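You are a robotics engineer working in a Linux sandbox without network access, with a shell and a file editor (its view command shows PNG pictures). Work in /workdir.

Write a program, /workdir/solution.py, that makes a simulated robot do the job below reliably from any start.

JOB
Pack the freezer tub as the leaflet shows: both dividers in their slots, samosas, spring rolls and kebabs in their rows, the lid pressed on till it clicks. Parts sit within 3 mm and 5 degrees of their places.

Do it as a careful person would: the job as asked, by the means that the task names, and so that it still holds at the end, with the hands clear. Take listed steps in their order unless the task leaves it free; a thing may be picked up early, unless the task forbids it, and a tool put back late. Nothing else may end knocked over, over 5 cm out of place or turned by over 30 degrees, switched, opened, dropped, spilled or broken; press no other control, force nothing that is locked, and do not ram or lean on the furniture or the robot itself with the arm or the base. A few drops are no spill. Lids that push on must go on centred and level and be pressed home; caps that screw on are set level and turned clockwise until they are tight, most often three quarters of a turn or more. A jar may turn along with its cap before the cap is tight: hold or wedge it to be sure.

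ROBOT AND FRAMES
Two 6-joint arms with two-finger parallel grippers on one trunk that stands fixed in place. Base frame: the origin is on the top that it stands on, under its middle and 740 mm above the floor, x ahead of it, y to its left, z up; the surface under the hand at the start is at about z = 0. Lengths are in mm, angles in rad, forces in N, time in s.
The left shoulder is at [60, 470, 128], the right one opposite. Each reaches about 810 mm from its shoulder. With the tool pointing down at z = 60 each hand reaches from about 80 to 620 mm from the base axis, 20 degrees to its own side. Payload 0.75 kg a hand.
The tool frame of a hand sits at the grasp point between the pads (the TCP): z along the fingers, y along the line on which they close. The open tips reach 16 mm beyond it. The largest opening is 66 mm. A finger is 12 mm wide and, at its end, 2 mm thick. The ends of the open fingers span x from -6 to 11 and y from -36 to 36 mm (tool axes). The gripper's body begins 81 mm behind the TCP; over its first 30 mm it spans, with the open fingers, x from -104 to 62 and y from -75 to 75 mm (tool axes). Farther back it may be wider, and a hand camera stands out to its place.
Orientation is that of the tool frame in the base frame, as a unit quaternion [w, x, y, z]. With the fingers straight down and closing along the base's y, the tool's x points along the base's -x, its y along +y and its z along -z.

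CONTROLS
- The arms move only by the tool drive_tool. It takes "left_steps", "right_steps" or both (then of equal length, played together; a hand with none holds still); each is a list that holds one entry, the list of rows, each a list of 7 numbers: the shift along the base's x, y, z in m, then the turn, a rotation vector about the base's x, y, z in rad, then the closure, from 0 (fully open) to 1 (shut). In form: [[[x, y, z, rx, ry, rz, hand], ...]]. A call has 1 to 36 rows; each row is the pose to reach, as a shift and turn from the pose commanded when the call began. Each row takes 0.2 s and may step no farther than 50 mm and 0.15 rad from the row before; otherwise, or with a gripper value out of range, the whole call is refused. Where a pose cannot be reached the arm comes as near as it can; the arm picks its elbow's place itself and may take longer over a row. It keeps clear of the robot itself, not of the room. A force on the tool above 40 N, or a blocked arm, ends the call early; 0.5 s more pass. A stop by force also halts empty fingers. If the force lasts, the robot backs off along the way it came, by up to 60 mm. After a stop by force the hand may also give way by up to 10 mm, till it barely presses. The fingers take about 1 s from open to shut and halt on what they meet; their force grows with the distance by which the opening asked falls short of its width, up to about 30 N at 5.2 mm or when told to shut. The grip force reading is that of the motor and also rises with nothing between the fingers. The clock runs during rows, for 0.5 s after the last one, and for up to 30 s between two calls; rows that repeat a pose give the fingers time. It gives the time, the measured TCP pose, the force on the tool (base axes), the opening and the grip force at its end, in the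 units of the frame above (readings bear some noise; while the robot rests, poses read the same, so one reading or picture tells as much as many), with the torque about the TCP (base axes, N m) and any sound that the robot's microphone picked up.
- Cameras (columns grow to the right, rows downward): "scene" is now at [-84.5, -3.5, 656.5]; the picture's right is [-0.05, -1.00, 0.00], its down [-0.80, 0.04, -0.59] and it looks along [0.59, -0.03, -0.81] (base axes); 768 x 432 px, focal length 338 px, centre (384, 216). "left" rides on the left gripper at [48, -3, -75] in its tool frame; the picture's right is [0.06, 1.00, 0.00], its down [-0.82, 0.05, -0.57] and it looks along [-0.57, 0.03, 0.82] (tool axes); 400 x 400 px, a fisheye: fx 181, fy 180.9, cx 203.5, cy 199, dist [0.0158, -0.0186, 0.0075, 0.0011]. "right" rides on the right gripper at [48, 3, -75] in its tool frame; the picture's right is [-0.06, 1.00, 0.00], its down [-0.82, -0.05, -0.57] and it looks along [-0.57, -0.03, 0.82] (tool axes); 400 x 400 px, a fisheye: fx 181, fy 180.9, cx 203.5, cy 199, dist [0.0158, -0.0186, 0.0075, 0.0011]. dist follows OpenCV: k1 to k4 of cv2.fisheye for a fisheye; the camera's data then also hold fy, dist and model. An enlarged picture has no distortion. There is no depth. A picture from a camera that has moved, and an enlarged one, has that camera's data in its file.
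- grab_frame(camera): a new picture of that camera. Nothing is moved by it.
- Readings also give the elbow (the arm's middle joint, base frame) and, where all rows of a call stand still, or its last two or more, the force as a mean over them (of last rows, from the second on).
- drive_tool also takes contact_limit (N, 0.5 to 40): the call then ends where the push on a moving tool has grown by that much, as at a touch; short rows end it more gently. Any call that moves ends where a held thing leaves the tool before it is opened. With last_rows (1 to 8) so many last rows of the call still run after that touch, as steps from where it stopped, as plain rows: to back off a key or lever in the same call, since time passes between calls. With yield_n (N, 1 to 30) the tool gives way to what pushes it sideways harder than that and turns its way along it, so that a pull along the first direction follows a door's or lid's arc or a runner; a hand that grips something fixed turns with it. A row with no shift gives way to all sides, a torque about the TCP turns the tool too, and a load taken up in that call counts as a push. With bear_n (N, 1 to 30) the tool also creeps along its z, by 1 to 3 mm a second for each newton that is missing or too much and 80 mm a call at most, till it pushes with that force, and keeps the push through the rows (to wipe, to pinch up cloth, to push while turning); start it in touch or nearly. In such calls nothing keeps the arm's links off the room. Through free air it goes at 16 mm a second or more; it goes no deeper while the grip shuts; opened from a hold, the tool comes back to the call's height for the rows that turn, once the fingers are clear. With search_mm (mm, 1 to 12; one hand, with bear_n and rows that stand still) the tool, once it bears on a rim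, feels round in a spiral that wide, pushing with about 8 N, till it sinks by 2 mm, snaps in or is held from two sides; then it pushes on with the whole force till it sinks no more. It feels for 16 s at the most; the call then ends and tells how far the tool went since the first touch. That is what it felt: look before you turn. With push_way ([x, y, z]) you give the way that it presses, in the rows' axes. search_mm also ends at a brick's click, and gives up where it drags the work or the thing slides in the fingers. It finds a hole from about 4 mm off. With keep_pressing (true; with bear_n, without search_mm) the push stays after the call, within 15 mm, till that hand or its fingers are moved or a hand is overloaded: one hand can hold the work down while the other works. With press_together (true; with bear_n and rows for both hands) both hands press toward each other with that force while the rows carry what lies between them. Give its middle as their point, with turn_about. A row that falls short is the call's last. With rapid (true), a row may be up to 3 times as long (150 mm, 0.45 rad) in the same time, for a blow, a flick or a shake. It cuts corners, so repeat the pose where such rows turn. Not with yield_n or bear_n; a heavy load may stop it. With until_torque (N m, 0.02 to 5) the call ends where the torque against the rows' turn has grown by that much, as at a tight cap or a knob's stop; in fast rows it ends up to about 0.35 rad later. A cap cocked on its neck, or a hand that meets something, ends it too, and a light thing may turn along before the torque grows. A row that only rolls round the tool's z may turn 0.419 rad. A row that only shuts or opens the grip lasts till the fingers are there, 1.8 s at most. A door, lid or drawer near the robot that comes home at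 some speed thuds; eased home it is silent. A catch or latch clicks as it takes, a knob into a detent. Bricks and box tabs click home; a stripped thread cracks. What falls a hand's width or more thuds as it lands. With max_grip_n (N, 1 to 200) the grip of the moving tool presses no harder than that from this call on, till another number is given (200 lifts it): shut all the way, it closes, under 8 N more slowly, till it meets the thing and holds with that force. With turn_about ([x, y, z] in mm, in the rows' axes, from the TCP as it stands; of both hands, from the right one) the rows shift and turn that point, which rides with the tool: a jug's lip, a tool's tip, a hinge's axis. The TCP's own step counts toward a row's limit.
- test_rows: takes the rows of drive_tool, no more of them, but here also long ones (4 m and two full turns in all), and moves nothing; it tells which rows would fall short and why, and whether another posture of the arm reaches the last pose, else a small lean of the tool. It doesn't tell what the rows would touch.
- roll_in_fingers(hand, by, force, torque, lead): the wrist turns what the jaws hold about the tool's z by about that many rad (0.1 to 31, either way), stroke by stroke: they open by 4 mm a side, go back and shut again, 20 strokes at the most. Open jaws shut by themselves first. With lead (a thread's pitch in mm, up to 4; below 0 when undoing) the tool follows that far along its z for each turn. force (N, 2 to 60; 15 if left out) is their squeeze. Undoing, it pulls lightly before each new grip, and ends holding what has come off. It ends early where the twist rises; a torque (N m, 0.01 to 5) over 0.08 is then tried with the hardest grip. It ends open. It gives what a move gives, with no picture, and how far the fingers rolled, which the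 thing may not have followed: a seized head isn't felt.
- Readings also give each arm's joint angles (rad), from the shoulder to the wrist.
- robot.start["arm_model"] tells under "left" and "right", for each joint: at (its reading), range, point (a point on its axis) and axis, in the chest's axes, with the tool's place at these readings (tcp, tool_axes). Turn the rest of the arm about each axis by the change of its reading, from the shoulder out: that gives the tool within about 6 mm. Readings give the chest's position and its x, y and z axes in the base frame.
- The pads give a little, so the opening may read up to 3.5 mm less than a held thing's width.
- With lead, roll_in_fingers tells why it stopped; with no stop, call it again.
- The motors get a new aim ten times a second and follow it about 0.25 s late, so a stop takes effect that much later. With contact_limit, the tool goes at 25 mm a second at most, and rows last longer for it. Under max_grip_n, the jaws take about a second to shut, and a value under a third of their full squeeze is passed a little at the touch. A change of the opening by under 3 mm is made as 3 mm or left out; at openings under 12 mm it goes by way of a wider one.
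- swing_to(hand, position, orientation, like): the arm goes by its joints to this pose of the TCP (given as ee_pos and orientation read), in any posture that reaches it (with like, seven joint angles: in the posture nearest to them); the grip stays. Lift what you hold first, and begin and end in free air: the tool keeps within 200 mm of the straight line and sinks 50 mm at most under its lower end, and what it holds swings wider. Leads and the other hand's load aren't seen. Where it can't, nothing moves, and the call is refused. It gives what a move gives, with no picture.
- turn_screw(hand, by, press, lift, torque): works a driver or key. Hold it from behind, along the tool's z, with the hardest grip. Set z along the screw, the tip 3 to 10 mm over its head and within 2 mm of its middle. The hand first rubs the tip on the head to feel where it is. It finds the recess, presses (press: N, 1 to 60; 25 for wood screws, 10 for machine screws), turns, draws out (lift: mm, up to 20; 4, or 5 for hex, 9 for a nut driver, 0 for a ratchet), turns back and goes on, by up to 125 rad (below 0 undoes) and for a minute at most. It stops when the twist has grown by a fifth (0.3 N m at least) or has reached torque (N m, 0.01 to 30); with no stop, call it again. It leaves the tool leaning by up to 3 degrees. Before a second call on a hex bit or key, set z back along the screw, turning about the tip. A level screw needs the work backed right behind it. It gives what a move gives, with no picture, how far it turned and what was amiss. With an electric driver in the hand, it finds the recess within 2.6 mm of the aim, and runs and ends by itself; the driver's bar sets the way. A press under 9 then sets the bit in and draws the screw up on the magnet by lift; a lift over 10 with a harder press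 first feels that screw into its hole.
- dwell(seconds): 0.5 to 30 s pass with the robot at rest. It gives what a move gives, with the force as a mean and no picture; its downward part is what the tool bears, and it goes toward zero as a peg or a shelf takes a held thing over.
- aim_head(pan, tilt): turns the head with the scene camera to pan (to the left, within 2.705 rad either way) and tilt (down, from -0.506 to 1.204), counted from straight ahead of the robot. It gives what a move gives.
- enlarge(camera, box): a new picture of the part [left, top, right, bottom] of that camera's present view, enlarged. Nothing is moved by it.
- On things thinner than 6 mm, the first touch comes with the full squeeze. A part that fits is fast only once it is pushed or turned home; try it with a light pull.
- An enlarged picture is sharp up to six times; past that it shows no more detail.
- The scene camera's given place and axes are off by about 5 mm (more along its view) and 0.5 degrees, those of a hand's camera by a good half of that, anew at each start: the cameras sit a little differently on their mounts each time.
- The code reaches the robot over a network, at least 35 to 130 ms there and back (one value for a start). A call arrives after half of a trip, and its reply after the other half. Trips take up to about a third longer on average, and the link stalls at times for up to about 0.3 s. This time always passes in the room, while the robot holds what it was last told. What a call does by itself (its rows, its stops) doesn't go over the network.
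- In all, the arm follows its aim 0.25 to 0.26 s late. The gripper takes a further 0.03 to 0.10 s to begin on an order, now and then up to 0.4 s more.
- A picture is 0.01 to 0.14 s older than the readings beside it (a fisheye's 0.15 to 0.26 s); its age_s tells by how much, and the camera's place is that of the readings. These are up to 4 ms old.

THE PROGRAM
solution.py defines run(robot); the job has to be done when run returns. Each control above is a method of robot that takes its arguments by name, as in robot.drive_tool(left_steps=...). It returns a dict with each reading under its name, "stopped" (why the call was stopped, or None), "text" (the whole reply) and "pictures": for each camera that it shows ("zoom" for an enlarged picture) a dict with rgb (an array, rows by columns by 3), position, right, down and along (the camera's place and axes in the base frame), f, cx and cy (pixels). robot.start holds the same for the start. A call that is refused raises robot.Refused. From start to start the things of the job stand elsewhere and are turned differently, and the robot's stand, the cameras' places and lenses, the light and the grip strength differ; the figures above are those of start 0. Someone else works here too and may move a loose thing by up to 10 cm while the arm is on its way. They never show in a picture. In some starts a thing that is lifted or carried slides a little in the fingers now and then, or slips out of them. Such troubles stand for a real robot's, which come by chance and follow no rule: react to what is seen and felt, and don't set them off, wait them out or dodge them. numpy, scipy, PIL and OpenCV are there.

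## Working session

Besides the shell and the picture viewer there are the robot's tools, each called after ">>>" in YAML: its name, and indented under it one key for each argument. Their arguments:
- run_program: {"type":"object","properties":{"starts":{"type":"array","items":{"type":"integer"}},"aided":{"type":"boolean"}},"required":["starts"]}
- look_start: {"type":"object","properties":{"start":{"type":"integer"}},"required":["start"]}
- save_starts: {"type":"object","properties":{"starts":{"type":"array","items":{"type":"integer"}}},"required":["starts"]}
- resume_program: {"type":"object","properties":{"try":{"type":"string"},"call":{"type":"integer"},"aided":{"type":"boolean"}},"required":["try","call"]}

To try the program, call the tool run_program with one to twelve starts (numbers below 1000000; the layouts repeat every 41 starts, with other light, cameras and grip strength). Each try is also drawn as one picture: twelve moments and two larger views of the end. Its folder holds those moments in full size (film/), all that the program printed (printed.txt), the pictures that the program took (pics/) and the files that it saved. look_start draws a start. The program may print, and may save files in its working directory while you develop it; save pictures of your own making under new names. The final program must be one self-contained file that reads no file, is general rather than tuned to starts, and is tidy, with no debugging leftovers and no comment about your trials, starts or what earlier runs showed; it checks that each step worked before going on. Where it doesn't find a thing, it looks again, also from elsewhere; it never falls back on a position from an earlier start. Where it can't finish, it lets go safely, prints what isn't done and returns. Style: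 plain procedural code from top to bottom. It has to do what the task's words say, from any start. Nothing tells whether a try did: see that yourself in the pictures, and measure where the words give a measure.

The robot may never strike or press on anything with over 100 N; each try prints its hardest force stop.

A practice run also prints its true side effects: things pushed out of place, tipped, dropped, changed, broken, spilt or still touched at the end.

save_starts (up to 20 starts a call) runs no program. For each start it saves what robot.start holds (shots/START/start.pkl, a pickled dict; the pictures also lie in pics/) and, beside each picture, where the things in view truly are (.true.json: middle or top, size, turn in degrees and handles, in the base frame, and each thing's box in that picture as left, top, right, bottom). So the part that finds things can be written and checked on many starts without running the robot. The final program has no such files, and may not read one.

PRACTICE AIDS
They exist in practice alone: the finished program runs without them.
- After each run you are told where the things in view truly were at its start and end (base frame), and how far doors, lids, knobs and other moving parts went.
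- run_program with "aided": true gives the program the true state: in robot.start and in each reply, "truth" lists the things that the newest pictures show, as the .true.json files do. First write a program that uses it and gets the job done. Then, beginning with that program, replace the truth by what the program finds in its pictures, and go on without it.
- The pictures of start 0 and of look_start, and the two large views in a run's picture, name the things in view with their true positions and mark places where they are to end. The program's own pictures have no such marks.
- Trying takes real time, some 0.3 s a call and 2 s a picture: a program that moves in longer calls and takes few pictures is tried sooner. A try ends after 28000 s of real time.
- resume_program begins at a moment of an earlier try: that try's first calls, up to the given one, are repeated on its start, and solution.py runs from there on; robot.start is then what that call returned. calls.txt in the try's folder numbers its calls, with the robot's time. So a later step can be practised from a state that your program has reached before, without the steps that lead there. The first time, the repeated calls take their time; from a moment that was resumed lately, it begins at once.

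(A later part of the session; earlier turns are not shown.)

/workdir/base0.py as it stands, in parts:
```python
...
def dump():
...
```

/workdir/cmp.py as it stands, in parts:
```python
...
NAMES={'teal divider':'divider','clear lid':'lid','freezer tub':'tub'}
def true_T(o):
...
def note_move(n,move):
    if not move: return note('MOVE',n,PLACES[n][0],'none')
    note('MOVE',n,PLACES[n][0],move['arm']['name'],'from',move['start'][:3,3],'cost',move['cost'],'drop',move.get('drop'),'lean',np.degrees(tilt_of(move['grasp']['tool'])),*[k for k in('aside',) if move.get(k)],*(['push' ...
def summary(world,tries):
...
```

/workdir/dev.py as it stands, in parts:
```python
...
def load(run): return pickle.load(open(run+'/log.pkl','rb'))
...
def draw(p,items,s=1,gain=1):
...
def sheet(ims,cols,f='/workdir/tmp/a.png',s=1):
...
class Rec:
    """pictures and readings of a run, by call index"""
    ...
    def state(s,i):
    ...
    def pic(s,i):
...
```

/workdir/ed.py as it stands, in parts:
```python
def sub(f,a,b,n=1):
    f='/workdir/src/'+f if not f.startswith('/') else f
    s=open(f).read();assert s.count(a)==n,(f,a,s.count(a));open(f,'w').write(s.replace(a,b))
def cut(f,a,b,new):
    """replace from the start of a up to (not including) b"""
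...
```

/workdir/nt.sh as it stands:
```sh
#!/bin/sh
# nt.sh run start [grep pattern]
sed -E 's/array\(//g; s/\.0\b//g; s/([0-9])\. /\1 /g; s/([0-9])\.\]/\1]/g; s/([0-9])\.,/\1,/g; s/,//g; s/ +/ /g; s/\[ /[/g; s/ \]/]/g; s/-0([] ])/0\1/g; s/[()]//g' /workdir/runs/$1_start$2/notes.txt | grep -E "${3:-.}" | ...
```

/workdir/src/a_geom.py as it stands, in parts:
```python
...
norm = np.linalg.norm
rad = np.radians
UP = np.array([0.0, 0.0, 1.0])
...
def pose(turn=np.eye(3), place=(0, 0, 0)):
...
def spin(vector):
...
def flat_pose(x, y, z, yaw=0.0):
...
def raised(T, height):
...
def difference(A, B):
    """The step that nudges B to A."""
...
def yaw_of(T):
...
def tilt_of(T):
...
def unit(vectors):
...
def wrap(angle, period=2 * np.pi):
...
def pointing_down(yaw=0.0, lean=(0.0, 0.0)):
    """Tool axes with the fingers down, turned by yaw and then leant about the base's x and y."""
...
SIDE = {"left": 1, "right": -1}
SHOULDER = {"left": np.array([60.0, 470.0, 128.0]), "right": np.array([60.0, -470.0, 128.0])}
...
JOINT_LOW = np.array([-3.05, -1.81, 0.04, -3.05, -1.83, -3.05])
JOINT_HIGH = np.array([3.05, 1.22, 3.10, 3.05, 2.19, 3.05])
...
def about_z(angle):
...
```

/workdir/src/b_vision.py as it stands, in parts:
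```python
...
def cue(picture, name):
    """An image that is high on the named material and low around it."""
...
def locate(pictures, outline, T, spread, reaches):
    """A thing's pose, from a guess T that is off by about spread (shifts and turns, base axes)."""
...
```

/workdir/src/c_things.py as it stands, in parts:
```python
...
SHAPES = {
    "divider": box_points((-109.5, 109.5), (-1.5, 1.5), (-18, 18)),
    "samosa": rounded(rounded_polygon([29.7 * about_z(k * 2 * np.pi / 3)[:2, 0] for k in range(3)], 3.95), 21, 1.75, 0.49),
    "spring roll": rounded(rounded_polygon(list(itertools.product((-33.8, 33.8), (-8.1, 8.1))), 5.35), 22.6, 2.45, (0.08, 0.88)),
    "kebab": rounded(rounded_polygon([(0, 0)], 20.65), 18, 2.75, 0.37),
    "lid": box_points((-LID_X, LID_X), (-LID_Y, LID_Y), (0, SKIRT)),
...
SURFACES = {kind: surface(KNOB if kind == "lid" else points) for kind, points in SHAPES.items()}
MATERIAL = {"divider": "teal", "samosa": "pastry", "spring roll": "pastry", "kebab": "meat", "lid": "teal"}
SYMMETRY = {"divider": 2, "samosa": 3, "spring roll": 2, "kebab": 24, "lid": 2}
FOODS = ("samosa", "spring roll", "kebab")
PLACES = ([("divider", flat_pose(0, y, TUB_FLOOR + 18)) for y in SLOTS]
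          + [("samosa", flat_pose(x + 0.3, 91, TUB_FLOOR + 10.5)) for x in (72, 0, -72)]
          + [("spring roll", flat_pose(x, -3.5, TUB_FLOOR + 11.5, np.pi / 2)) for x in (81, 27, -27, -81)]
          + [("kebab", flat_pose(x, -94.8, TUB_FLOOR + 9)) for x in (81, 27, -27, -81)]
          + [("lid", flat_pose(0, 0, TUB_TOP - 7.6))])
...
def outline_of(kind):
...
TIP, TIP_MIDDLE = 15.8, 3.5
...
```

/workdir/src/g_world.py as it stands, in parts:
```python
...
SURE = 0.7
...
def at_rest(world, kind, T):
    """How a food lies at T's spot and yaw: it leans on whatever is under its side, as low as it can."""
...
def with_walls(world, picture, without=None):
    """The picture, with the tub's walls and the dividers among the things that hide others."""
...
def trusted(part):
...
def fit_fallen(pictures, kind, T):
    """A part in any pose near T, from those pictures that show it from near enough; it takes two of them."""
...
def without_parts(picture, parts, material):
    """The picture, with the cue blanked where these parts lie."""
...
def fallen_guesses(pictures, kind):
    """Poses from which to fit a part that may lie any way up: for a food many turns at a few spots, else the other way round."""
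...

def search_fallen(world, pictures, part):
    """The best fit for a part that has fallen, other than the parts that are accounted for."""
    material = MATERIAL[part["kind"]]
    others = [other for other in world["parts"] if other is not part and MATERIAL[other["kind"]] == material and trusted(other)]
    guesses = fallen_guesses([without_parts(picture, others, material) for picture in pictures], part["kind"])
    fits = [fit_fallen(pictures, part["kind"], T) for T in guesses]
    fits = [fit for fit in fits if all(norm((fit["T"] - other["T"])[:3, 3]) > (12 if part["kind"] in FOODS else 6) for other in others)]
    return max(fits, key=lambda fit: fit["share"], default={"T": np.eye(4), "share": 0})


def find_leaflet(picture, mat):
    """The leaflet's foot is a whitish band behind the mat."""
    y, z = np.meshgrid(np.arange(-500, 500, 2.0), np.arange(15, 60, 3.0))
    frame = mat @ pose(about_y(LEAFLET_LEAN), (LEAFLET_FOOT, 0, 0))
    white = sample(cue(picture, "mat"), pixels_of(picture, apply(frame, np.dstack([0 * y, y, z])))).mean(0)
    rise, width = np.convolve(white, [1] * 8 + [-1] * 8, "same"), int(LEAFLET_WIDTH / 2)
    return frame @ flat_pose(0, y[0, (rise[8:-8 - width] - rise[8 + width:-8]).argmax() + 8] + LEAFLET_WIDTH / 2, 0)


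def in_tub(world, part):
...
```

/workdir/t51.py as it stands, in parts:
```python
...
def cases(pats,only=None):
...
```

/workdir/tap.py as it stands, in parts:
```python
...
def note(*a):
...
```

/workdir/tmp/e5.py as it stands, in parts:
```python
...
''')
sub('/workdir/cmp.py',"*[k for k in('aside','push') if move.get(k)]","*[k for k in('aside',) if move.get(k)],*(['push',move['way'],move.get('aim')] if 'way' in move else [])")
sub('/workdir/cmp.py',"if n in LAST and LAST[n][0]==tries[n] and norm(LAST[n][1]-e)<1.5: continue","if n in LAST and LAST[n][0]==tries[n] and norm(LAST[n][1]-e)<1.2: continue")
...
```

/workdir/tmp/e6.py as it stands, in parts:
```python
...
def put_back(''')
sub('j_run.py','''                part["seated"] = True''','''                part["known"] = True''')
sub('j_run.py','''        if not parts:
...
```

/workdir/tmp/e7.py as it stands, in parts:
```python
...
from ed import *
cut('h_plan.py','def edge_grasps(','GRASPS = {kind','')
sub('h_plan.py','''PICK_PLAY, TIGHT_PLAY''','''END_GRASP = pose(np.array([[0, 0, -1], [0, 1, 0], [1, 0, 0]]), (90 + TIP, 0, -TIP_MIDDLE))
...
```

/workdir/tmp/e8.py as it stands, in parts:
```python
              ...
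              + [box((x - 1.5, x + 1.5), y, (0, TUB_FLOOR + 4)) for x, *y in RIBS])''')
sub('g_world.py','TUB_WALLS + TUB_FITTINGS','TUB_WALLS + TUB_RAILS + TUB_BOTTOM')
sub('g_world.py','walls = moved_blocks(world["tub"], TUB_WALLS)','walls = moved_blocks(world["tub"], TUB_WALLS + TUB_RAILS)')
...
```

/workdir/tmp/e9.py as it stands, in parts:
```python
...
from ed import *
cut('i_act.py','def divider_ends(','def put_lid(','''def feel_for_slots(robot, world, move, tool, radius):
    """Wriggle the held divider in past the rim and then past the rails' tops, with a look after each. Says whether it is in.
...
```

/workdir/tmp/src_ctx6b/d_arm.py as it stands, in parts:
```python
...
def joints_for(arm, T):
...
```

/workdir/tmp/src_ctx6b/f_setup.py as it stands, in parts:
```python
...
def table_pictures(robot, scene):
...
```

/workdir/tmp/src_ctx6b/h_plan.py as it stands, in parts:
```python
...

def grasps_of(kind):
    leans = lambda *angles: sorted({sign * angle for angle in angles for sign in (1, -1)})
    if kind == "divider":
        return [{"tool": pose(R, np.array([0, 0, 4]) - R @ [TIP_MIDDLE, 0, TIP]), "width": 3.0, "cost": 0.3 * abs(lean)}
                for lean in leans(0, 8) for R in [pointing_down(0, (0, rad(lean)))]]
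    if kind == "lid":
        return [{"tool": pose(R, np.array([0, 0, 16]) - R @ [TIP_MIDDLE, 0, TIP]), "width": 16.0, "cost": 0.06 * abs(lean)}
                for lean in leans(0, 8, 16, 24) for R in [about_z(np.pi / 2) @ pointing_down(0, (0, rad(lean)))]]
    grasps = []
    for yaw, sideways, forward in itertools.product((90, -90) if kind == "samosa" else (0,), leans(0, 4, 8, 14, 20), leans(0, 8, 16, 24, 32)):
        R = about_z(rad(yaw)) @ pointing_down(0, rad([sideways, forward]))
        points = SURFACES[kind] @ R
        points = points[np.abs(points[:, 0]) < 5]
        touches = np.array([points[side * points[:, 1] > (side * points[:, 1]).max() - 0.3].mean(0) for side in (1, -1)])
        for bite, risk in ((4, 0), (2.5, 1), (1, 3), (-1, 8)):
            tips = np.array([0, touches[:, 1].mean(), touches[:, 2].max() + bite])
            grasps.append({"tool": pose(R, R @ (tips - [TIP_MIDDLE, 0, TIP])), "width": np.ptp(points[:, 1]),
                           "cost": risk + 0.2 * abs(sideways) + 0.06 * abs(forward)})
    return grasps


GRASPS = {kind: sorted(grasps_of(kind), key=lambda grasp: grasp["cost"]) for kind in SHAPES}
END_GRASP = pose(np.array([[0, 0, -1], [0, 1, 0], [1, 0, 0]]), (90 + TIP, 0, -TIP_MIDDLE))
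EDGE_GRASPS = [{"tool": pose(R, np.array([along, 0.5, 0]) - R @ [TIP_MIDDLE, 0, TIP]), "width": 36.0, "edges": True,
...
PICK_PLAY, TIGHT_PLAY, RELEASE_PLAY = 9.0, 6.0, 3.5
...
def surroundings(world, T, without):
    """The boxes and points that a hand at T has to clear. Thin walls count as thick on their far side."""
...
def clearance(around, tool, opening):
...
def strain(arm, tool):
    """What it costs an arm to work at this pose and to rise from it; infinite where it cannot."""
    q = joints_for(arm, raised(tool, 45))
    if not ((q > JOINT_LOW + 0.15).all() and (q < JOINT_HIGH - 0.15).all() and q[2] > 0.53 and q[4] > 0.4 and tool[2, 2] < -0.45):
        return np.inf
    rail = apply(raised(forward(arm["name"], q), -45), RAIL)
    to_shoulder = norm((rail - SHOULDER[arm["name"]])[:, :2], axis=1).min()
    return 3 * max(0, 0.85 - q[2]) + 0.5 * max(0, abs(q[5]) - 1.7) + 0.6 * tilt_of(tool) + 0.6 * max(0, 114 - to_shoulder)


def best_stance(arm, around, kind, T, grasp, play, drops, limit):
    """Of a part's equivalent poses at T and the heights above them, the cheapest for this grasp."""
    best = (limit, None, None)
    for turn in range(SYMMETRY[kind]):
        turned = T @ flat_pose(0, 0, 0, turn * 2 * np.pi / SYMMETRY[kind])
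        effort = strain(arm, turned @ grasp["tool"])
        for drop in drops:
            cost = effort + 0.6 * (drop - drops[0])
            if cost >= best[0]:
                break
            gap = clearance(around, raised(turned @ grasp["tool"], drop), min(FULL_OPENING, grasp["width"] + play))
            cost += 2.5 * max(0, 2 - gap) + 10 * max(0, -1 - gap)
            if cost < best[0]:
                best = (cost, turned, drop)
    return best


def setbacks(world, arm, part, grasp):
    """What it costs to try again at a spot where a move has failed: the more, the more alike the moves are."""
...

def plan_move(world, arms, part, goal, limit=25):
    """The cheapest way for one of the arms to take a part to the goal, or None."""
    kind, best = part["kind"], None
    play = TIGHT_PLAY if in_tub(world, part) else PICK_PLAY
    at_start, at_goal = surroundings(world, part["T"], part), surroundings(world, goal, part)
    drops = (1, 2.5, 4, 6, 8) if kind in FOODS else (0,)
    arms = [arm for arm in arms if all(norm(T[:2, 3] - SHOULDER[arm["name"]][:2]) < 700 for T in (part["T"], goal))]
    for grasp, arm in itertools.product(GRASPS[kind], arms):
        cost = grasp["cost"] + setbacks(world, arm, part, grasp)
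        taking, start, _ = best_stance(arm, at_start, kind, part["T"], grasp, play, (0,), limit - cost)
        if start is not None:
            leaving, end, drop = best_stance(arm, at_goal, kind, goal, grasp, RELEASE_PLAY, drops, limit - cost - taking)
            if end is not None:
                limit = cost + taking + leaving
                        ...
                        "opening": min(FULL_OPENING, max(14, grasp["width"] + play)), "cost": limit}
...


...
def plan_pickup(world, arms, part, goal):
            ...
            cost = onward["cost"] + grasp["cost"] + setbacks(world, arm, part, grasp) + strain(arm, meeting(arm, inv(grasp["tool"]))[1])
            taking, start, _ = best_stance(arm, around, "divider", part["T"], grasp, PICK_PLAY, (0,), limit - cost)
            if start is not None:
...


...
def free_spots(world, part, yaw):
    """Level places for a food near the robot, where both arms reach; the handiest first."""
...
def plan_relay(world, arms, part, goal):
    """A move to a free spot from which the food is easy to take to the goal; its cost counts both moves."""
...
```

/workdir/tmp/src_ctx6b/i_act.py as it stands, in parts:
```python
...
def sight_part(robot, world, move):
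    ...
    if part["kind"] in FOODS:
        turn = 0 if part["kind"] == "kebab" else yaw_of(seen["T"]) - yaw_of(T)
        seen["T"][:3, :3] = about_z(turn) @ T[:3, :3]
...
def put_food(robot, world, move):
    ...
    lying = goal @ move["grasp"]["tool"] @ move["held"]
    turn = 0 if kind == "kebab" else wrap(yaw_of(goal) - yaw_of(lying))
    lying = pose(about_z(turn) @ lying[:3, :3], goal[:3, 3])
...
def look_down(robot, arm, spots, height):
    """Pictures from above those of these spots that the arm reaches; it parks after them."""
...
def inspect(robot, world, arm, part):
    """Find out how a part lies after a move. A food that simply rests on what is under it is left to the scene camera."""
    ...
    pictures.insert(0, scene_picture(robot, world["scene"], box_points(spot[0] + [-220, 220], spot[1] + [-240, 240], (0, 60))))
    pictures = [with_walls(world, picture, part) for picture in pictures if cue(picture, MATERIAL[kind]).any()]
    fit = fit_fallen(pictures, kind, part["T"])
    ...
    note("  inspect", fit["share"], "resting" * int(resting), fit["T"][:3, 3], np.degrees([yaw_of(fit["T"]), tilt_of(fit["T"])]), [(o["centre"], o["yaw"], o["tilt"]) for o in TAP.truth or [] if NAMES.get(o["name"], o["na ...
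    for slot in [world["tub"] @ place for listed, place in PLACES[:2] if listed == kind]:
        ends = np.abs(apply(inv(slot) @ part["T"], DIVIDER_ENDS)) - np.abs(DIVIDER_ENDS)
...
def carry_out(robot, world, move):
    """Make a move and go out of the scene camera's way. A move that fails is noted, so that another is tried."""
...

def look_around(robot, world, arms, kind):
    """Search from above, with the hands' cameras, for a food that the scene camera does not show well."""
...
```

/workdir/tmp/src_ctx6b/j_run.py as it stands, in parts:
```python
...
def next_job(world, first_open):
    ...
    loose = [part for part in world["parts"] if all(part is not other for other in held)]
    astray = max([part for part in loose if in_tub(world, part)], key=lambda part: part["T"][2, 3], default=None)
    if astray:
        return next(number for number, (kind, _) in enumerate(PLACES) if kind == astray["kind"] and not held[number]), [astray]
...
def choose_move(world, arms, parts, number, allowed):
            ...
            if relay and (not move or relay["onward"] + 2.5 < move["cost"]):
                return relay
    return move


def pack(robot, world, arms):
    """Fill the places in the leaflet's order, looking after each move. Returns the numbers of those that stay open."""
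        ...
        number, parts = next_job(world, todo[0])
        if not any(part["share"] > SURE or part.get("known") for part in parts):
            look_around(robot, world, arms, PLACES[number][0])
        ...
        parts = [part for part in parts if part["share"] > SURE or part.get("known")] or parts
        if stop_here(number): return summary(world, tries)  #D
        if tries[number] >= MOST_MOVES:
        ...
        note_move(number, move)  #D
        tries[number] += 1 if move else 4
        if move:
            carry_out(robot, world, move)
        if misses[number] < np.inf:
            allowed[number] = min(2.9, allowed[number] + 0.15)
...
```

```bash
cd /workdir && cp -r src tmp/src_ctx7 && cat > tmp/e1.py <<'EOF'
import sys;sys.path.insert(0,'/workdir')
from ed import *
# ---- grasps
cut('h_plan.py','def grasps_of(kind):','END_GRASP =','''def both_ways(*angles):
    return sorted({sign * angle for angle in angles for sign in (1, -1)})


def food_grasp(kind, yaw, sideways, forward, bite, cost):
    """The tips reach past the food's widest part by the bite. Where the hand would lean too far, the food is laid down tilted."""
    R = about_z(rad(yaw)) @ spin([rad(sideways), 0, 0]) @ pointing_down(0, (0, rad(forward)))
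    points = SURFACES[kind] @ R
    points = points[np.abs(points[:, 0]) < 5]
    touches = np.array([points[side * points[:, 1] > (side * points[:, 1]).max() - 0.3].mean(0) for side in (1, -1)])
    tips = np.array([0, touches[:, 1].mean(), touches[:, 2].max() + bite])
    tilt = max(0, tilt_of(R) - rad(38))
    tilted = spin(unit(np.cross(UP, R[:, 2])) * (tilt + rad(10) * (tilt > 0)))
    return {"tool": pose(R, R @ (tips - [TIP_MIDDLE, 0, TIP])), "width": np.ptp(points[:, 1]), "cost": cost + 3 * tilt,
            "laid": pose(tilted, UP * (SHAPES[kind][:, 2].min() - (SHAPES[kind] @ tilted[2]).min()))}


def grasps_of(kind):
    if kind == "divider":
        return [{"tool": pose(R, np.array([0, 0, 4]) - R @ [TIP_MIDDLE, 0, TIP]), "width": 3.0, "cost": 0.3 * abs(lean)}
                for lean in both_ways(0, 8) for R in [pointing_down(0, (0, rad(lean)))]]
    if kind == "lid":
        return [{"tool": pose(R, np.array([0, 0, 16]) - R @ [TIP_MIDDLE, 0, TIP]), "width": 16.0, "cost": 0.06 * abs(lean)}
                for lean in both_ways(0, 8, 16, 24) for R in [about_z(np.pi / 2) @ pointing_down(0, (0, rad(lean)))]]
    return [food_grasp(kind, yaw, sideways, forward, bite, risk + 0.2 * abs(sideways) + 0.06 * abs(forward))
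            for yaw, sideways, forward, (bite, risk) in itertools.product(CLOSING[kind], both_ways(0, 4, 8, 14, 20), both_ways(0, 8, 16, 24, 32), BITES)]


def odd_grasps_of(kind):
    """Grasps for a food that lies any way up: by its edges or by its faces; a roll can be held all round."""
    leans, weight = (range(-75, 91, 15), 0.05) if kind == "spring roll" else (both_ways(0, 14, 76, 90), 0.2)
    return [food_grasp(kind, yaw, sideways, forward, bite, risk + weight * abs(wrap(sideways, 90)))
            for yaw, sideways, forward, (bite, risk) in itertools.product(CLOSING[kind], leans, range(-90, 91, 15), BITES[::2])]


CLOSING = {"samosa": (90, -90), "spring roll": (0,), "kebab": (0,)}
BITES = ((4, 0), (2.5, 1), (1, 3), (-1, 8))
GRASPS = {kind: sorted(grasps_of(kind), key=lambda grasp: grasp["cost"]) for kind in SHAPES}
ODD_GRASPS = {kind: sorted(odd_grasps_of(kind), key=lambda grasp: grasp["cost"]) for kind in FOODS}
''')
sub('h_plan.py','''    q = joints_for(arm, raised(tool, 45))
    if not ((q > JOINT_LOW + 0.15).all() and (q < JOINT_HIGH - 0.15).all() and q[2] > 0.53 and q[4] > 0.4 and tool[2, 2] < -0.45):
''','''    if tool[2, 2] > -0.45:
        return np.inf
    q = joints_for(arm, raised(tool, 45))
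    if not ((q > JOINT_LOW + 0.15).all() and (q < JOINT_HIGH - 0.15).all() and q[2] > 0.53 and q[4] > 0.4):
''')
sub('h_plan.py','''def best_stance(arm, around, kind, T, grasp, play, drops, limit):
    """Of a part's equivalent poses at T and the heights above them, the cheapest for this grasp."""
    best = (limit, None, None)
    for turn in range(SYMMETRY[kind]):
        turned = T @ flat_pose(0, 0, 0, turn * 2 * np.pi / SYMMETRY[kind])
''','''def equivalents(kind, T):
    """The poses in which a part looks the same as at T."""
    flips = [np.eye(4)] + [np.diag([1, -1, -1, 1])] * int(kind in FOODS and tilt_of(T) > rad(50))
    return [T @ flip @ flat_pose(0, 0, 0, turn * 2 * np.pi / SYMMETRY[kind]) for flip in flips for turn in range(SYMMETRY[kind])]


def best_stance(arm, around, poses, grasp, play, drops, limit):
    """Of a part's poses and the heights above them, the cheapest for this grasp."""
    best = (limit, None, None)
    for turned in poses:
''')
sub('h_plan.py','def plan_move(world, arms, part, goal, limit=25):','def plan_move(world, arms, part, goal, grasps=GRASPS, limit=25):')
sub('h_plan.py','''    for grasp, arm in itertools.product(GRASPS[kind], arms):
        cost = grasp["cost"] + setbacks(world, arm, part, grasp)
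        taking, start, _ = best_stance(arm, at_start, kind, part["T"], grasp, play, (0,), limit - cost)
        if start is not None:
            leaving, end, drop = best_stance(arm, at_goal, kind, goal, grasp, RELEASE_PLAY, drops, limit - cost - taking)
''','''    starts, goals = equivalents(kind, part["T"]), np.array(equivalents(kind, goal))
    for grasp, arm in itertools.product(grasps[kind], arms):
        cost = grasp["cost"] + setbacks(world, arm, part, grasp)
        taking, start, _ = best_stance(arm, at_start, starts, grasp, play, (0,), limit - cost)
        if start is not None:
            leaving, end, drop = best_stance(arm, at_goal, goals @ grasp.get("laid", np.eye(4)), grasp, RELEASE_PLAY, drops, limit - cost - taking)
''')
sub('h_plan.py','best_stance(arm, around, "divider", part["T"], grasp,','best_stance(arm, around, equivalents("divider", part["T"]), grasp,')
open('/workdir/src/h_plan.py','a').write('''

def plan_rescue(world, arms, part, goal):
    """A move that takes a food, however it lies, to a free spot, where it falls flat."""
    moves = [plan_move(world, arms, part, spot, ODD_GRASPS) for spot in itertools.islice(free_spots(world, part, yaw_of(goal)), 0, 9, 4)]
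    return min([dict(move, drop=move["drop"] + 1, aside=True) for move in moves if move], key=lambda move: move["cost"], default=None)
''')
sub('i_act.py','''yaw_of(seen["T"]) - yaw_of(T)''','''difference(seen["T"], T)[5]''')
sub('i_act.py','''wrap(yaw_of(goal) - yaw_of(lying))''','''difference(goal, lying)[5]''')
# ---- searching
cut('g_world.py','def search_fallen(','def find_leaflet','''def rests(world, part):
    """Whether a food simply lies on what is under it, as the scene camera takes it to."""
    return part["kind"] in FOODS and (np.abs(at_rest(world, part["kind"], part["T"]) - part["T"])[2] < [0.2, 0.2, 0.2, 4.5]).all()


def search_fallen(world, pictures, part):
    """The best fit for a part that may have fallen, other than the parts that are accounted for."""
    kind, material = part["kind"], MATERIAL[part["kind"]]
    pictures = [with_walls(world, picture, part) for picture in pictures if cue(picture, material).any()]
    fits = [fit_fallen(pictures, kind, part["T"])]
    if kind in FOODS or fits[0]["share"] < 0.8:
        others = [other for other in world["parts"] if other is not part and MATERIAL[other["kind"]] == material and trusted(other)]
        fits += [fit_fallen(pictures, kind, T) for T in fallen_guesses([without_parts(picture, others, material) for picture in pictures], kind)]
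        for fit in fits:
            fit["share"] *= all(norm((fit["T"] - other["T"])[:3, 3]) > (12 if kind in FOODS else 6) for other in others)
    best = max(fits, key=lambda fit: fit["share"] + 0.05 * (norm((fit["T"] - part["T"])[:3, 3]) < 25))
    level = fit_fallen(pictures, kind, at_rest(world, kind, best["T"])) if kind in FOODS and best["share"] else best
    return level if level["share"] > best["share"] - 0.04 and rests(world, level) else best


''')
cut('i_act.py','''    pictures = [with_walls(world, picture, part) for picture in pictures if cue(picture, MATERIAL[kind]).any()]''','''    for slot in''','''    part.update(search_fallen(world, pictures, part))
    part["known"] = part["share"] > 0.55 and not rests(world, part)
    note("  inspect", part["share"], "resting" * int(rests(world, part)), part["T"][:3, 3], np.degrees([yaw_of(part["T"]), tilt_of(part["T"])]), [(o["centre"], o["yaw"], o["tilt"]) for o in TAP.truth or [] if NAMES.get(o["name"], o["name"]) == kind and norm(o["centre"] - part["T"][:3, 3]) < 35])  #D
''')
cut('i_act.py','def look_around(',None,'''def nearer_arm(arms, part):
    return min(arms, key=lambda arm: norm(part["T"][:3, 3] - SHOULDER[arm["name"]]))


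def look_around(robot, world, arms, kind):
    """Search from above, with the hands' cameras, for a part that the scene camera does not show well."""
    doubtful = [part for part in world["parts"] if part["kind"] == kind and not trusted(part)]
    world["parts"] = [part for part in world["parts"] if all(part is not other for other in doubtful)]
    part, spots = (doubtful + [{"kind": kind, "T": np.eye(4)}])[0], np.array([(330, 520), (420, 330), (400, 60), (200, 40), (60, 230)])
    pictures = [picture for arm in arms for picture in look_down(robot, arm, spots * [1, SIDE[arm["name"]]], 190)]
    part.update(search_fallen(world, pictures + table_pictures(robot, world["scene"]), part))
    note("  around", part["share"], part["T"][:3, 3])  #D
    if part["share"] > 0.35:
        inspect(robot, world, nearer_arm(arms, part), part)
    if part["share"] > 0.6:
        world["parts"].append(dict(part, known=True))
''')
sub('j_run.py','''    astray = max([part for part in loose if in_tub(world, part)], key=lambda part: part["T"][2, 3], default=None)
''','''    astray = [part for part in loose if in_tub(world, part) or (part["kind"] in FOODS and part.get("known"))]
    astray = max(filter(trusted, astray), key=lambda part: part["T"][2, 3], default=None)
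''')
sub('j_run.py','''                return relay
    return move
''','''                return relay
    if kind in FOODS and (not move or move["cost"] > 20):
        return min(filter(None, [plan_rescue(world, arms, part, goal) for part in parts if part.get("known")]), key=lambda move: move["cost"], default=move)
    return move
''')
cut('j_run.py','''        if not any(part["share"] > SURE''','''        if stop_here''','''        parts = list(filter(trusted, parts))
''')
sub('j_run.py','''        tries[number] += 1 if move else 4
        if move:
            carry_out(robot, world, move)
''','''        tries[number] += 1 if move else 3
        if move:
            carry_out(robot, world, move)
        elif parts:
            inspect(robot, world, nearer_arm(arms, parts[0]), parts[0])
        else:
            look_around(robot, world, arms, PLACES[number][0])
''')
sub('/workdir/cmp.py',"'lean',np.degrees(tilt_of(move['grasp']['tool']))","'lean',np.degrees([tilt_of(move['grasp']['tool']),tilt_of(move['start']@move['grasp']['tool'])]),'w',round(move['grasp'].get('width',0))")
EOF
python tmp/e1.py && cat > t54.py <<'EOF'
# offline: inspect, then plan
from t51 import *
import pickle
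out=[]
for r,i,R,arms,w,part,pics,truth in cases(sys.argv[1:]):
    if 'T' not in part: continue
    for a in arms: a['name']
    t=time.time();fit=search_fallen(w,pics,part);kind=part['kind'];part.update(fit);part['known']=fit['share']>0.55 and not rests(w,part)
    tt=[true_T(o) for o in truth if o['name']=='freezer tub'];bias=(w['tub']-tt[0])[:3,3]*[1,1,0]
    o=min([o for o in truth if o['name']==kind],key=lambda o:norm(o['centre']+bias-fit['T'][:3,3]))
    s='%s %d %s %.2f %s d %s tilt %.0f true %d'%(r[-2:],i,kind[:6],fit['share'],fit['T'][:3,3].round(),(fit['T'][:3,3]-bias-o['centre']).round(),np.degrees(tilt_of(fit['T'])),min(o['tilt'],180-o['tilt']))
    if part['known']:
        out.append((r,i,arms,w,part));s+=' KNOWN'
    print(s,flush=True)
pickle.dump(out,open('tmp/awk.pkl','wb'))
EOF
time python t54.py 'runs/028_*' > tmp/t54.txt; grep -c . tmp/t54.txt; awk '/KNOWN/ || $NF>12' tmp/t54.txt
```

```text
61
42 239 samosa 0.99 [506. 138.  31.] d [8. 1. 5.] tilt 67 true 68 KNOWN
43 423 spring 0.83 [486. 114.  64.] d [ 0. -1.  2.] tilt 26 true 29 KNOWN
43 483 spring 0.73 [226.  -2.  30.] d [ 0. -1. -2.] tilt 38 true 0 KNOWN
43 681 kebab 0.96 [354. -35.  40.] d [ 0. -0. -1.] tilt 10 true 20 KNOWN
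44 264 samosa 0.73 [415.  80.  32.] d [-2. -7.  6.] tilt 66 true 65 KNOWN
45 437 spring 0.95 [508. -53.  31.] d [0. 0. 1.] tilt 84 true 90 KNOWN
47 442 spring 0.70 [403.  59.  44.] d [-1.  0.  2.] tilt 55 true 43 KNOWN
47 505 spring 0.72 [403.  59.  44.] d [-1. -0.  2.] tilt 51 true 42 KNOWN
47 651 spring 0.99 [489.  -8.  30.] d [ 0. -0.  2.] tilt 16 true 0 KNOWN
47 836 spring 0.99 [490.  -8.  29.] d [ 2. -0.  1.] tilt 20 true 0 KNOWN
50 645 kebab 0.86 [ 435. -208.   26.] d [0. 1. 1.] tilt 23 true 0 KNOWN
50 707 kebab 1.00 [242. -71.  28.] d [-1. -0. -1.] tilt 21 true 0 KNOWN
58 293 samosa 0.90 [236. 207.  29.] d [-7.  4.  4.] tilt 33 true 32 KNOWN
58 351 samosa 0.97 [182. 106.  20.] d [-2.  9. -0.] tilt 27 true 25
59 717 kebab 0.78 [ 433. -108.   24.] d [ 0. -1. -1.] tilt 33 true 0 KNOWN
real	7m34.484s
user	7m26.891s
sys	0m2.020s
```

```bash
cd /workdir && sed -n '/^def fit_fallen/,/^def find_leaflet/p' src/g_world.py && sed -n '/^def choose_move/,/^def run/p' src/j_run.py && ls -la tmp/awk.pkl && nproc && head -20 tmp/t54.txt
```

```text
def fit_fallen(pictures, kind, T):
    """A part in any pose near T, from those pictures that show it from near enough; it takes two of them."""
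    pictures = [picture for picture in pictures if norm((picture["eye"] - T)[:3, 3]) < 2.2 * picture["f"] and framed(picture, kind, T) > 0.2]
    if len(pictures) < 2:
        return {"kind": kind, "T": T, "share": 0}
    for spread, reaches in ((15, (16, 12, 9, 7)), (5, (6, 4, 3, 2))):
        T, share = locate(pictures, outline_of(kind), T, np.repeat([spread, spread / (30 if kind in FOODS else 50)], 3), reaches)
    return {"kind": kind, "T": right_way_up(T), "share": share * (-6 < apply(T, SHAPES[kind])[:, 2].min() < 75)}


def without_parts(picture, parts, material):
    """The picture, with the cue blanked where these parts lie."""
    image = cue(picture, material).copy()
    for part in parts:
        cv2.fillConvexPoly(image, cv2.convexHull(pixels_of(picture, apply(part["T"], SHAPES[part["kind"]])).astype(np.int32)), 0)
    return picture | {material: image}


def fallen_guesses(pictures, kind):
    """Poses from which to fit a part that may lie any way up: for a food many turns at a few spots, else the other way round."""
    if kind in FOODS:
        return [pose(turn, spot) for spot in blobs(pictures, MATERIAL[kind], 3) for turn in Rotation.random(30, 1).as_matrix()]
    rolls = [pose(spin([rad(roll), 0, 0])) for roll in ((0, 45, 90, 135) if kind == "divider" else (0,))]
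    return [T @ roll for picture, roll, height in itertools.product(pictures, rolls, (15, 35, 55)) if picture["range"] > 500
            for T in candidates(picture, "teal", apply(roll, SHAPES[kind]), height, rad(np.arange(0, 180, 3)), 3, kind == "lid")]


def rests(world, part):
    """Whether a food simply lies on what is under it, as the scene camera takes it to."""
    return part["kind"] in FOODS and (np.abs(at_rest(world, part["kind"], part["T"]) - part["T"])[2] < [0.2, 0.2, 0.2, 4.5]).all()


def search_fallen(world, pictures, part):
    """The best fit for a part that may have fallen, other than the parts that are accounted for."""
    kind, material = part["kind"], MATERIAL[part["kind"]]
    pictures = [with_walls(world, picture, part) for picture in pictures if cue(picture, material).any()]
    fits = [fit_fallen(pictures, kind, part["T"])]
    if kind in FOODS or fits[0]["share"] < 0.8:
        others = [other for other in world["parts"] if other is not part and MATERIAL[other["kind"]] == material and trusted(other)]
        fits += [fit_fallen(pictures, kind, T) for T in fallen_guesses([without_parts(picture, others, material) for picture in pictures], kind)]
        for fit in fits:
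            fit["share"] *= all(norm((fit["T"] - other["T"])[:3, 3]) > (12 if kind in FOODS else 6) for other in others)
    best = max(fits, key=lambda fit: fit["share"] + 0.05 * (norm((fit["T"] - part["T"])[:3, 3]) < 25))
    level = fit_fallen(pictures, kind, at_rest(world, kind, best["T"])) if kind in FOODS and best["share"] else best
    return level if level["share"] > best["share"] - 0.04 and rests(world, level) else best


def find_leaflet(picture, mat):
def choose_move(world, arms, parts, number, allowed):
    """The next move toward a place. The fingers have no room at the far samosa's, so that one is set down short and pushed."""
    kind, goal = PLACES[number][0], world["tub"] @ PLACES[number][1]
    if number == FAR_SAMOSA:
        if len(parts) == 1 and (move := choose_slide(world, arms, parts[0], goal, allowed)):
            return move
        goal = goal @ flat_pose(-SHORT_OF_WALL, 0, 0)
    moves = [plan_move(world, arms, part, goal) for part in parts if tilt_of(part["T"]) < rad(8) or kind not in FOODS]
    moves += [plan_pickup(world, arms, part, goal) for part in parts if tilt_of(part["T"]) > rad(30) and kind == "divider"]
    move = min(filter(None, moves), key=lambda move: move["cost"], default=None)
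    if kind in FOODS and (not move or move["cost"] > 13):
        for part in parts:
            relay = plan_relay(world, arms, part, goal)
            if relay and (not move or relay["onward"] + 2.5 < move["cost"]):
                return relay
    if kind in FOODS and (not move or move["cost"] > 20):
        return min(filter(None, [plan_rescue(world, arms, part, goal) for part in parts if part.get("known")]), key=lambda move: move["cost"], default=move)
    return move


def pack(robot, world, arms):
    """Fill the places in the leaflet's order, looking after each move. Returns the numbers of those that stay open."""
    tries, allowed = [0] * len(PLACES), [1.8] * len(PLACES)
    while not any(part["kind"] == "lid" and part.get("seated") for part in world["parts"]):
        survey(robot, world)
        keep(arms, world); report(world, tries)  #D
        misses = [miss for _, miss in holders(world)]
        allowed = [max(limit, 2.4) if miss <= limit else limit for miss, limit in zip(misses, allowed)]
        todo = [number for number, miss in enumerate(misses) if miss > allowed[number] or number == len(PLACES) - 1]
        for part in world["parts"]:
            if part["kind"] != "lid" and len(todo) == 1:
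                part["known"] = True
        number, parts = next_job(world, todo[0])
        parts = list(filter(trusted, parts))
        if stop_here(number): return summary(world, tries)  #D
        if tries[number] >= MOST_MOVES:
            summary(world, tries)  #D
            return todo
        move = choose_move(world, arms, parts, number, allowed[number])
        note_move(number, move)  #D
        tries[number] += 1 if move else 3
        if move:
            carry_out(robot, world, move)
        elif parts:
            inspect(robot, world, nearer_arm(arms, parts[0]), parts[0])
        else:
            look_around(robot, world, arms, PLACES[number][0])
        if misses[number] < np.inf:
            allowed[number] = min(2.9, allowed[number] + 0.15)
    lid = measure(world, tub_picture(robot, world["scene"], world["tub"]), "lid", world["tub"] @ PLACES[-1][1], 4)
    summary(world, tries)  #D
    return [] if lid["share"] > 0.6 and offset("lid", lid["T"], world["tub"] @ PLACES[-1][1]) < 5 else [len(PLACES) - 1]


def run(robot):
-rw-r--r-- 1 agent agent 13869819 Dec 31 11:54 tmp/awk.pkl
2
42 239 samosa 0.99 [506. 138.  31.] d [8. 1. 5.] tilt 67 true 68 KNOWN
42 344 samosa 0.94 [147. 292.  12.] d [4. 7. 1.] tilt 4 true 0
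43 187 samosa 0.93 [464.  76.  29.] d [-4.  6.  2.] tilt 4 true 6
43 277 samosa 0.96 [251. 277.  23.] d [-7. -0. -0.] tilt 1 true 0
43 336 samosa 0.96 [254. 276.  22.] d [-6. -1. -1.] tilt 3 true 0
43 423 spring 0.83 [486. 114.  64.] d [ 0. -1.  2.] tilt 26 true 29 KNOWN
43 483 spring 0.73 [226.  -2.  30.] d [ 0. -1. -2.] tilt 38 true 0 KNOWN
43 562 spring 0.46 [ 474. -604.   18.] d [ -10. -594.  -10.] tilt 70 true 0
43 681 kebab 0.96 [354. -35.  40.] d [ 0. -0. -1.] tilt 10 true 20 KNOWN
43 743 kebab 0.98 [138.  -4.   6.] d [-0.  0. -3.] tilt 6 true 0
44 201 samosa 0.99 [445.  58.  25.] d [-6. -0. -1.] tilt 12 true 12
44 231 samosa 0.98 [367. 161.  23.] d [-1. -8. -0.] tilt 1 true 0
44 264 samosa 0.73 [415.  80.  32.] d [-2. -7.  6.] tilt 66 true 65 KNOWN
44 294 samosa 0.99 [252. 190.  22.] d [ 9.  4. -1.] tilt 0 true 0
44 326 samosa 1.00 [318. 104.  23.] d [ 9. -0.  0.] tilt 1 true 0
44 356 samosa 0.99 [311. 107.  23.] d [ 7. -1. -0.] tilt 1 true 0
44 492 samosa 0.99 [ 78. -68.  13.] d [-8.  0.  2.] tilt 5 true 0
45 207 samosa 0.97 [454. 201.  23.] d [-8. -2.  0.] tilt 1 true 0
45 291 samosa 0.97 [455. 200.  23.] d [-7. -3.  0.] tilt 2 true 0
45 353 samosa 0.98 [455. 202.  22.] d [-6. -3. -1.] tilt 2 true 0
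```

```bash
cd /workdir && cat > tmp/e2.py <<'EOF'
import sys;sys.path.insert(0,'/workdir')
from ed import *
sub('g_world.py','''def fit_fallen(pictures, kind, T):
    """A part in any pose near T, from those pictures that show it from near enough; it takes two of them."""''','''def fit_fallen(pictures, kind, T, tilt=1.0):
    """A part near T, from those pictures that show it from near enough; it takes two. A small tilt keeps it as level as T."""''')
sub('g_world.py','''        T, share = locate(pictures, outline_of(kind), T, np.repeat([spread, spread / (30 if kind in FOODS else 50)], 3), reaches)
''','''        turn = spread / (30 if kind in FOODS else 50)
        T, share = locate(pictures, outline_of(kind), T, np.array([spread, spread, spread, tilt * turn, tilt * turn, turn]), reaches)
''')
sub('g_world.py','''at_rest(world, kind, best["T"])) if kind''','''at_rest(world, kind, best["T"]), 0.02) if kind''')
EOF
python tmp/e2.py && cat > t55.py <<'EOF'
# level against free fit for the saved odd cases
from t51 import *
only={(43,483),(43,681),(47,651),(47,836),(50,645),(50,707),(59,717),(45,437),(47,442),(43,562),(44,264),(43,423)}
for r,i,R,arms,w,part,pics,truth in cases(['runs/028_*'],only):
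    kind=part['kind'];fit=search_fallen(w,pics,part)
    lv=fit_fallen(pics,kind,at_rest(w,kind,fit['T']),0.02)
    tt=[true_T(o) for o in truth if o['name']=='freezer tub'];bias=(w['tub']-tt[0])[:3,3]*[1,1,0]
    o=min([o for o in truth if o['name']==kind],key=lambda o:norm(o['centre']+bias-fit['T'][:3,3]))
    print(r[-2:],i,kind[:6],len(pics),'best %.2f tilt %.0f level %.2f'%(fit['share'],np.degrees(tilt_of(fit['T'])),lv['share']),rests(w,lv),fit['T'][:3,3].round(),'true',o['centre'],o['tilt'],flush=True)
    if i==562: print(part['T'][:3,3],[(p['T'][:3,3].round(),round(p['share'],2)) for p in w['parts'] if p['kind']==kind],{tuple(o['centre']) for o in truth if o['name']==kind})
EOF
time python t55.py
```

```text
43 423 spring 5 best 0.83 tilt 26 level 0.53 False [486. 114.  64.] true [482.0, 115.0, 62.0] 29
43 483 spring 5 best 0.71 tilt 0 level 0.72 True [226.  -2.  31.] true [222.0, -2.0, 32.0] 0
43 562 spring 4 best 0.46 tilt 70 level 0.42 False [ 474. -604.   18.] true [480.0, -11.0, 28.0] 180
[ 303.72 -541.5    16.74] [(array([432., -11.,  27.]), np.float64(0.97)), (array([485., -11.,  27.]), np.float64(0.95)), (array([378., -11.,  27.]), np.float64(0.9)), (array([ 304., -542.,   17.]), np.float64(0.86))] {(428.0, -12.0, 28.0), (222.0, -2.0, 32.0), (374.0, -12.0, 28.0), (480.0, -11.0, 28.0)}
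43 681 kebab 5 best 0.96 tilt 10 level 0.91 False [354. -35.  40.] true [350.0, -35.0, 41.0] 20
44 264 samosa 5 best 0.73 tilt 66 level 0.29 False [415.  80.  32.] true [416.0, 85.0, 26.0] 65
45 437 spring 5 best 0.95 tilt 84 level 0.69 False [508. -53.  31.] true [502.0, -58.0, 30.0] 90
47 442 spring 5 best 0.70 tilt 55 level 0.46 False [403.  59.  44.] true [398.0, 57.0, 42.0] 43
47 651 spring 5 best 0.98 tilt 0 level 0.98 True [489.  -8.  31.] true [483.0, -10.0, 28.0] 0
47 836 spring 5 best 0.99 tilt 0 level 0.99 True [488.  -8.  31.] true [483.0, -10.0, 28.0] 0
50 645 kebab 5 best 0.83 tilt 0 level 0.81 True [ 435. -208.   25.] true [431.0, -205.0, 25.0] 0
50 707 kebab 5 best 1.00 tilt 21 level 0.97 False [242. -71.  28.] true [239.0, -67.0, 29.0] 0
59 717 kebab 5 best 0.78 tilt 33 level 0.70 True [ 433. -108.   24.] true [428.0, -104.0, 25.0] 0
real	1m43.727s
user	1m40.326s
sys	0m0.748s
```

```bash
cd /workdir && cat > t56.py <<'EOF'
from dev import *
import dev;dev.note=lambda *a:0
for r,i,arms,w,part in pickle.load(open('tmp/awk.pkl','rb')):
    if (r[-2:],i) not in {('42',239),('43',423),('44',264),('45',437),('47',442),('47',505),('58',293),('43',681)}: continue
    w['failures']=[]
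    goal=w['tub']@[p for k,p in PLACES if k==part['kind']][0]
    t=time.time();a=plan_relay(w,arms,part,goal);t1=time.time();m=plan_rescue(w,arms,part,goal)
    print(r[-2:],i,part['kind'],'relay',a and round(a['cost']-a['onward'],1),'%.0fs'%(t1-t),'rescue',m and (round(m['cost'],1),m['arm']['name'],'w %.0f'%m['grasp']['width'],'lean %.0f'%np.degrees(tilt_of(m['start']@m['grasp']['tool'])),'laid %.0f'%np.degrees(tilt_of(m['goal'])),'lean %.0f'%np.degrees(tilt_of(m['goal']@m['grasp']['tool'])),m['drop'],'gap %.1f'%clearance(surroundings(w,part['T'],part),m['start']@m['grasp']['tool'],m['opening'])),'%.0fs'%(time.time()-t1),flush=True)
EOF
time python t56.py
```

```text
42 239 samosa relay None 15s rescue (np.float64(11.7), 'left', 'w 21', 'lean 23', 'laid 62', 'lean 28', 2, 'gap -0.2') 0s
43 423 spring roll relay 2.5 0s rescue (np.float64(0.7), 'left', 'w 27', 'lean 4', 'laid 0', 'lean 30', 2, 'gap 5.4') 0s
43 681 kebab relay 4.3 5s rescue (np.float64(3.7), 'left', 'w 41', 'lean 25', 'laid 0', 'lean 15', 2, 'gap 1.0') 2s
44 264 samosa relay None 16s rescue (np.float64(8.1), 'left', 'w 50', 'lean 20', 'laid 33', 'lean 28', 2, 'gap 1.8') 1s
45 437 spring roll relay None 2s rescue None 0s
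47 442 spring roll relay None 6s rescue (np.float64(15.2), 'left', 'w 23', 'lean 35', 'laid 62', 'lean 28', 2, 'gap -1.1') 1s
47 505 spring roll relay None 6s rescue (np.float64(17.3), 'left', 'w 23', 'lean 39', 'laid 62', 'lean 28', 2, 'gap -1.2') 1s
58 293 samosa relay 1.6 17s rescue (np.float64(0.5), 'left', 'w 52', 'lean 15', 'laid 0', 'lean 30', 2, 'gap 2.8') 0s
real	1m15.152s
user	1m14.076s
sys	0m0.091s
```

```bash
cd /workdir && ./nt.sh 028 43 "" 150 | awk '$1>=440 && $1<=640' | grep -v -E "tub |again|approach|release"; cat > t57.py <<'EOF'
from dev import *
R=Rec('runs/028_start43')
for f in R.states:
    i=int(f[-8:-4])
    if 480<i<640: print(i,[(p['T'][:3,3].round().tolist(),round(float(p['share']),2)) for p in R.state(i)[1]['parts'] if p['kind']=='spring roll'])
i=[int(f[-8:-4]) for f in R.states if 483<int(f[-8:-4])][0]
w=R.state(i)[1]
ims=[draw(R.pic(j),[(outline_of(p['kind']),p['T']) for p in w['parts'] if p['kind'] in FOODS]) for j in (i-1,i)]
sheet(ims,2)
EOF
python t57.py
```

```text
 441 held 0.97 [-0.8 0.1 3.7 -0.1 0.6 -0.3] 25.4
 453 MOVE 6 spring roll right from [225.8 0.2 31.1] cost 1.3 drop 1 lean 16
 456 seen 0.9 [0.7 0.6 -1.8 0 -0.1 1.1]
 464 gripped 23.4 of 26.52 5.1
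 467 DROPPED [225.8 -0.5 82] 13.3
 483 inspect 0.86 [303.7 -541.5 16.7] [99.3 12.5] []
 486 MOVE 6 spring roll left from [275.4 387.8 23.2] cost 1.77 drop 1 lean 16
 489 seen 0.98 [0.9 -1.4 -0.1 0.7 0.2 0.6]
 495 gripped 23 of 26.52 4.5
 500 held 0.98 [0.2 0.1 -0.9 -0.2 0 -0.4] 23.4
 515 = 6 true [1 -0.5 0.5 1] 0 scene [0.8 -0.4 -0.2 -0.2] 0.95
 515 MOVE 7 spring roll left from [522.7 421 23.3] cost 0.83 drop 1 lean 8
 518 seen 1 [-1.2 -1.5 2.4 -0.2 -0.1 0.1]
 527 gripped 24.2 of 26.52 2.4
 533 held 1 [0.4 0 0.3 -0.1 0.6 -0.5] 24.6
 547 = 7 true [1 -0.5 0.5 0] 0 scene [1 0 0 -1.1] 0.9
 547 MOVE 8 spring roll right from [303.7 -541.5 16.7] cost 2.87 drop 2 lean 0 aside
 549 seen 0.07 [1.5 -0.5 0.4 -0.1 0 -0.7]
 562 inspect 0.46 [471 -601.7 21] [59.3 24.9] []
 565 = 5 true [-1 0.5 0.5 0] 180 scene [3 0.6 -0.1 0.3] 1
 565 = 7 true [1 -0.5 0.5 0] 0 scene [1.3 0.4 -0.2 0] 0.98
 565 MOVE 5 spring roll right from [487.9 -10.3 27.4] cost 5.52 drop 1 lean 21.26
 568 seen 0.83 [-2.5 1.9 -0.2 0.4 0 -0.1]
 575 gripped 22.2 of 27.37 11.1
 579 held 0.96 [1.4 -0.2 -1.5 -0.1 -0.2 0.5] 23.8
 594 = 5 true [0 0.5 0.5 -1] 180 scene [0.2 -0.1 0 -1.1] 0.95
 594 MOVE 8 spring roll left from [225.1 -1.8 31.1] cost 2.74 drop 1 lean 4
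 597 seen 1 [0.5 -0.1 -0.6 0.1 0 1]
 605 gripped 23.4 of 26.46 3.4
 609 held 0.96 [1 0.1 -0.4 0.1 1.2 -0.7] 23.8
 623 = 8 true [0 -0.5 0.5 0] 0 scene [0.3 -0.4 -0.5 -0.4] 1
 623 MOVE 9 kebab right from [142.6 23 9.2] cost 4.84 drop 8 lean 0
 626 seen 1 [1.3 -1.9 -0.3 0 0 0]
 634 gripped 39 of 40.95 3.7
 638 held 1 [-0.9 -0.1 1.4 0 0.3 0.2] 39
486 [([275.0, 388.0, 23.0], 1.0), ([523.0, 421.0, 23.0], 1.0), ([485.0, -11.0, 27.0], 0.93), ([304.0, -542.0, 17.0], 0.86)]
515 [([523.0, 421.0, 23.0], 1.0), ([485.0, -11.0, 27.0], 0.97), ([432.0, -11.0, 27.0], 0.95), ([304.0, -542.0, 17.0], 0.86)]
547 [([432.0, -11.0, 27.0], 0.97), ([485.0, -11.0, 27.0], 0.95), ([378.0, -11.0, 27.0], 0.9), ([304.0, -542.0, 17.0], 0.86)]
565 [([488.0, -10.0, 27.0], 1.0), ([378.0, -11.0, 27.0], 0.98), ([432.0, -11.0, 27.0], 0.97), ([225.0, -2.0, 31.0], 0.95)]
594 [([485.0, -11.0, 27.0], 0.95), ([432.0, -11.0, 27.0], 0.95), ([225.0, -2.0, 31.0], 0.95), ([378.0, -11.0, 27.0], 0.87)]
623 [([323.0, -12.0, 27.0], 1.0), ([485.0, -11.0, 27.0], 0.98), ([432.0, -11.0, 27.0], 0.97), ([378.0, -11.0, 27.0], 0.93)]
```

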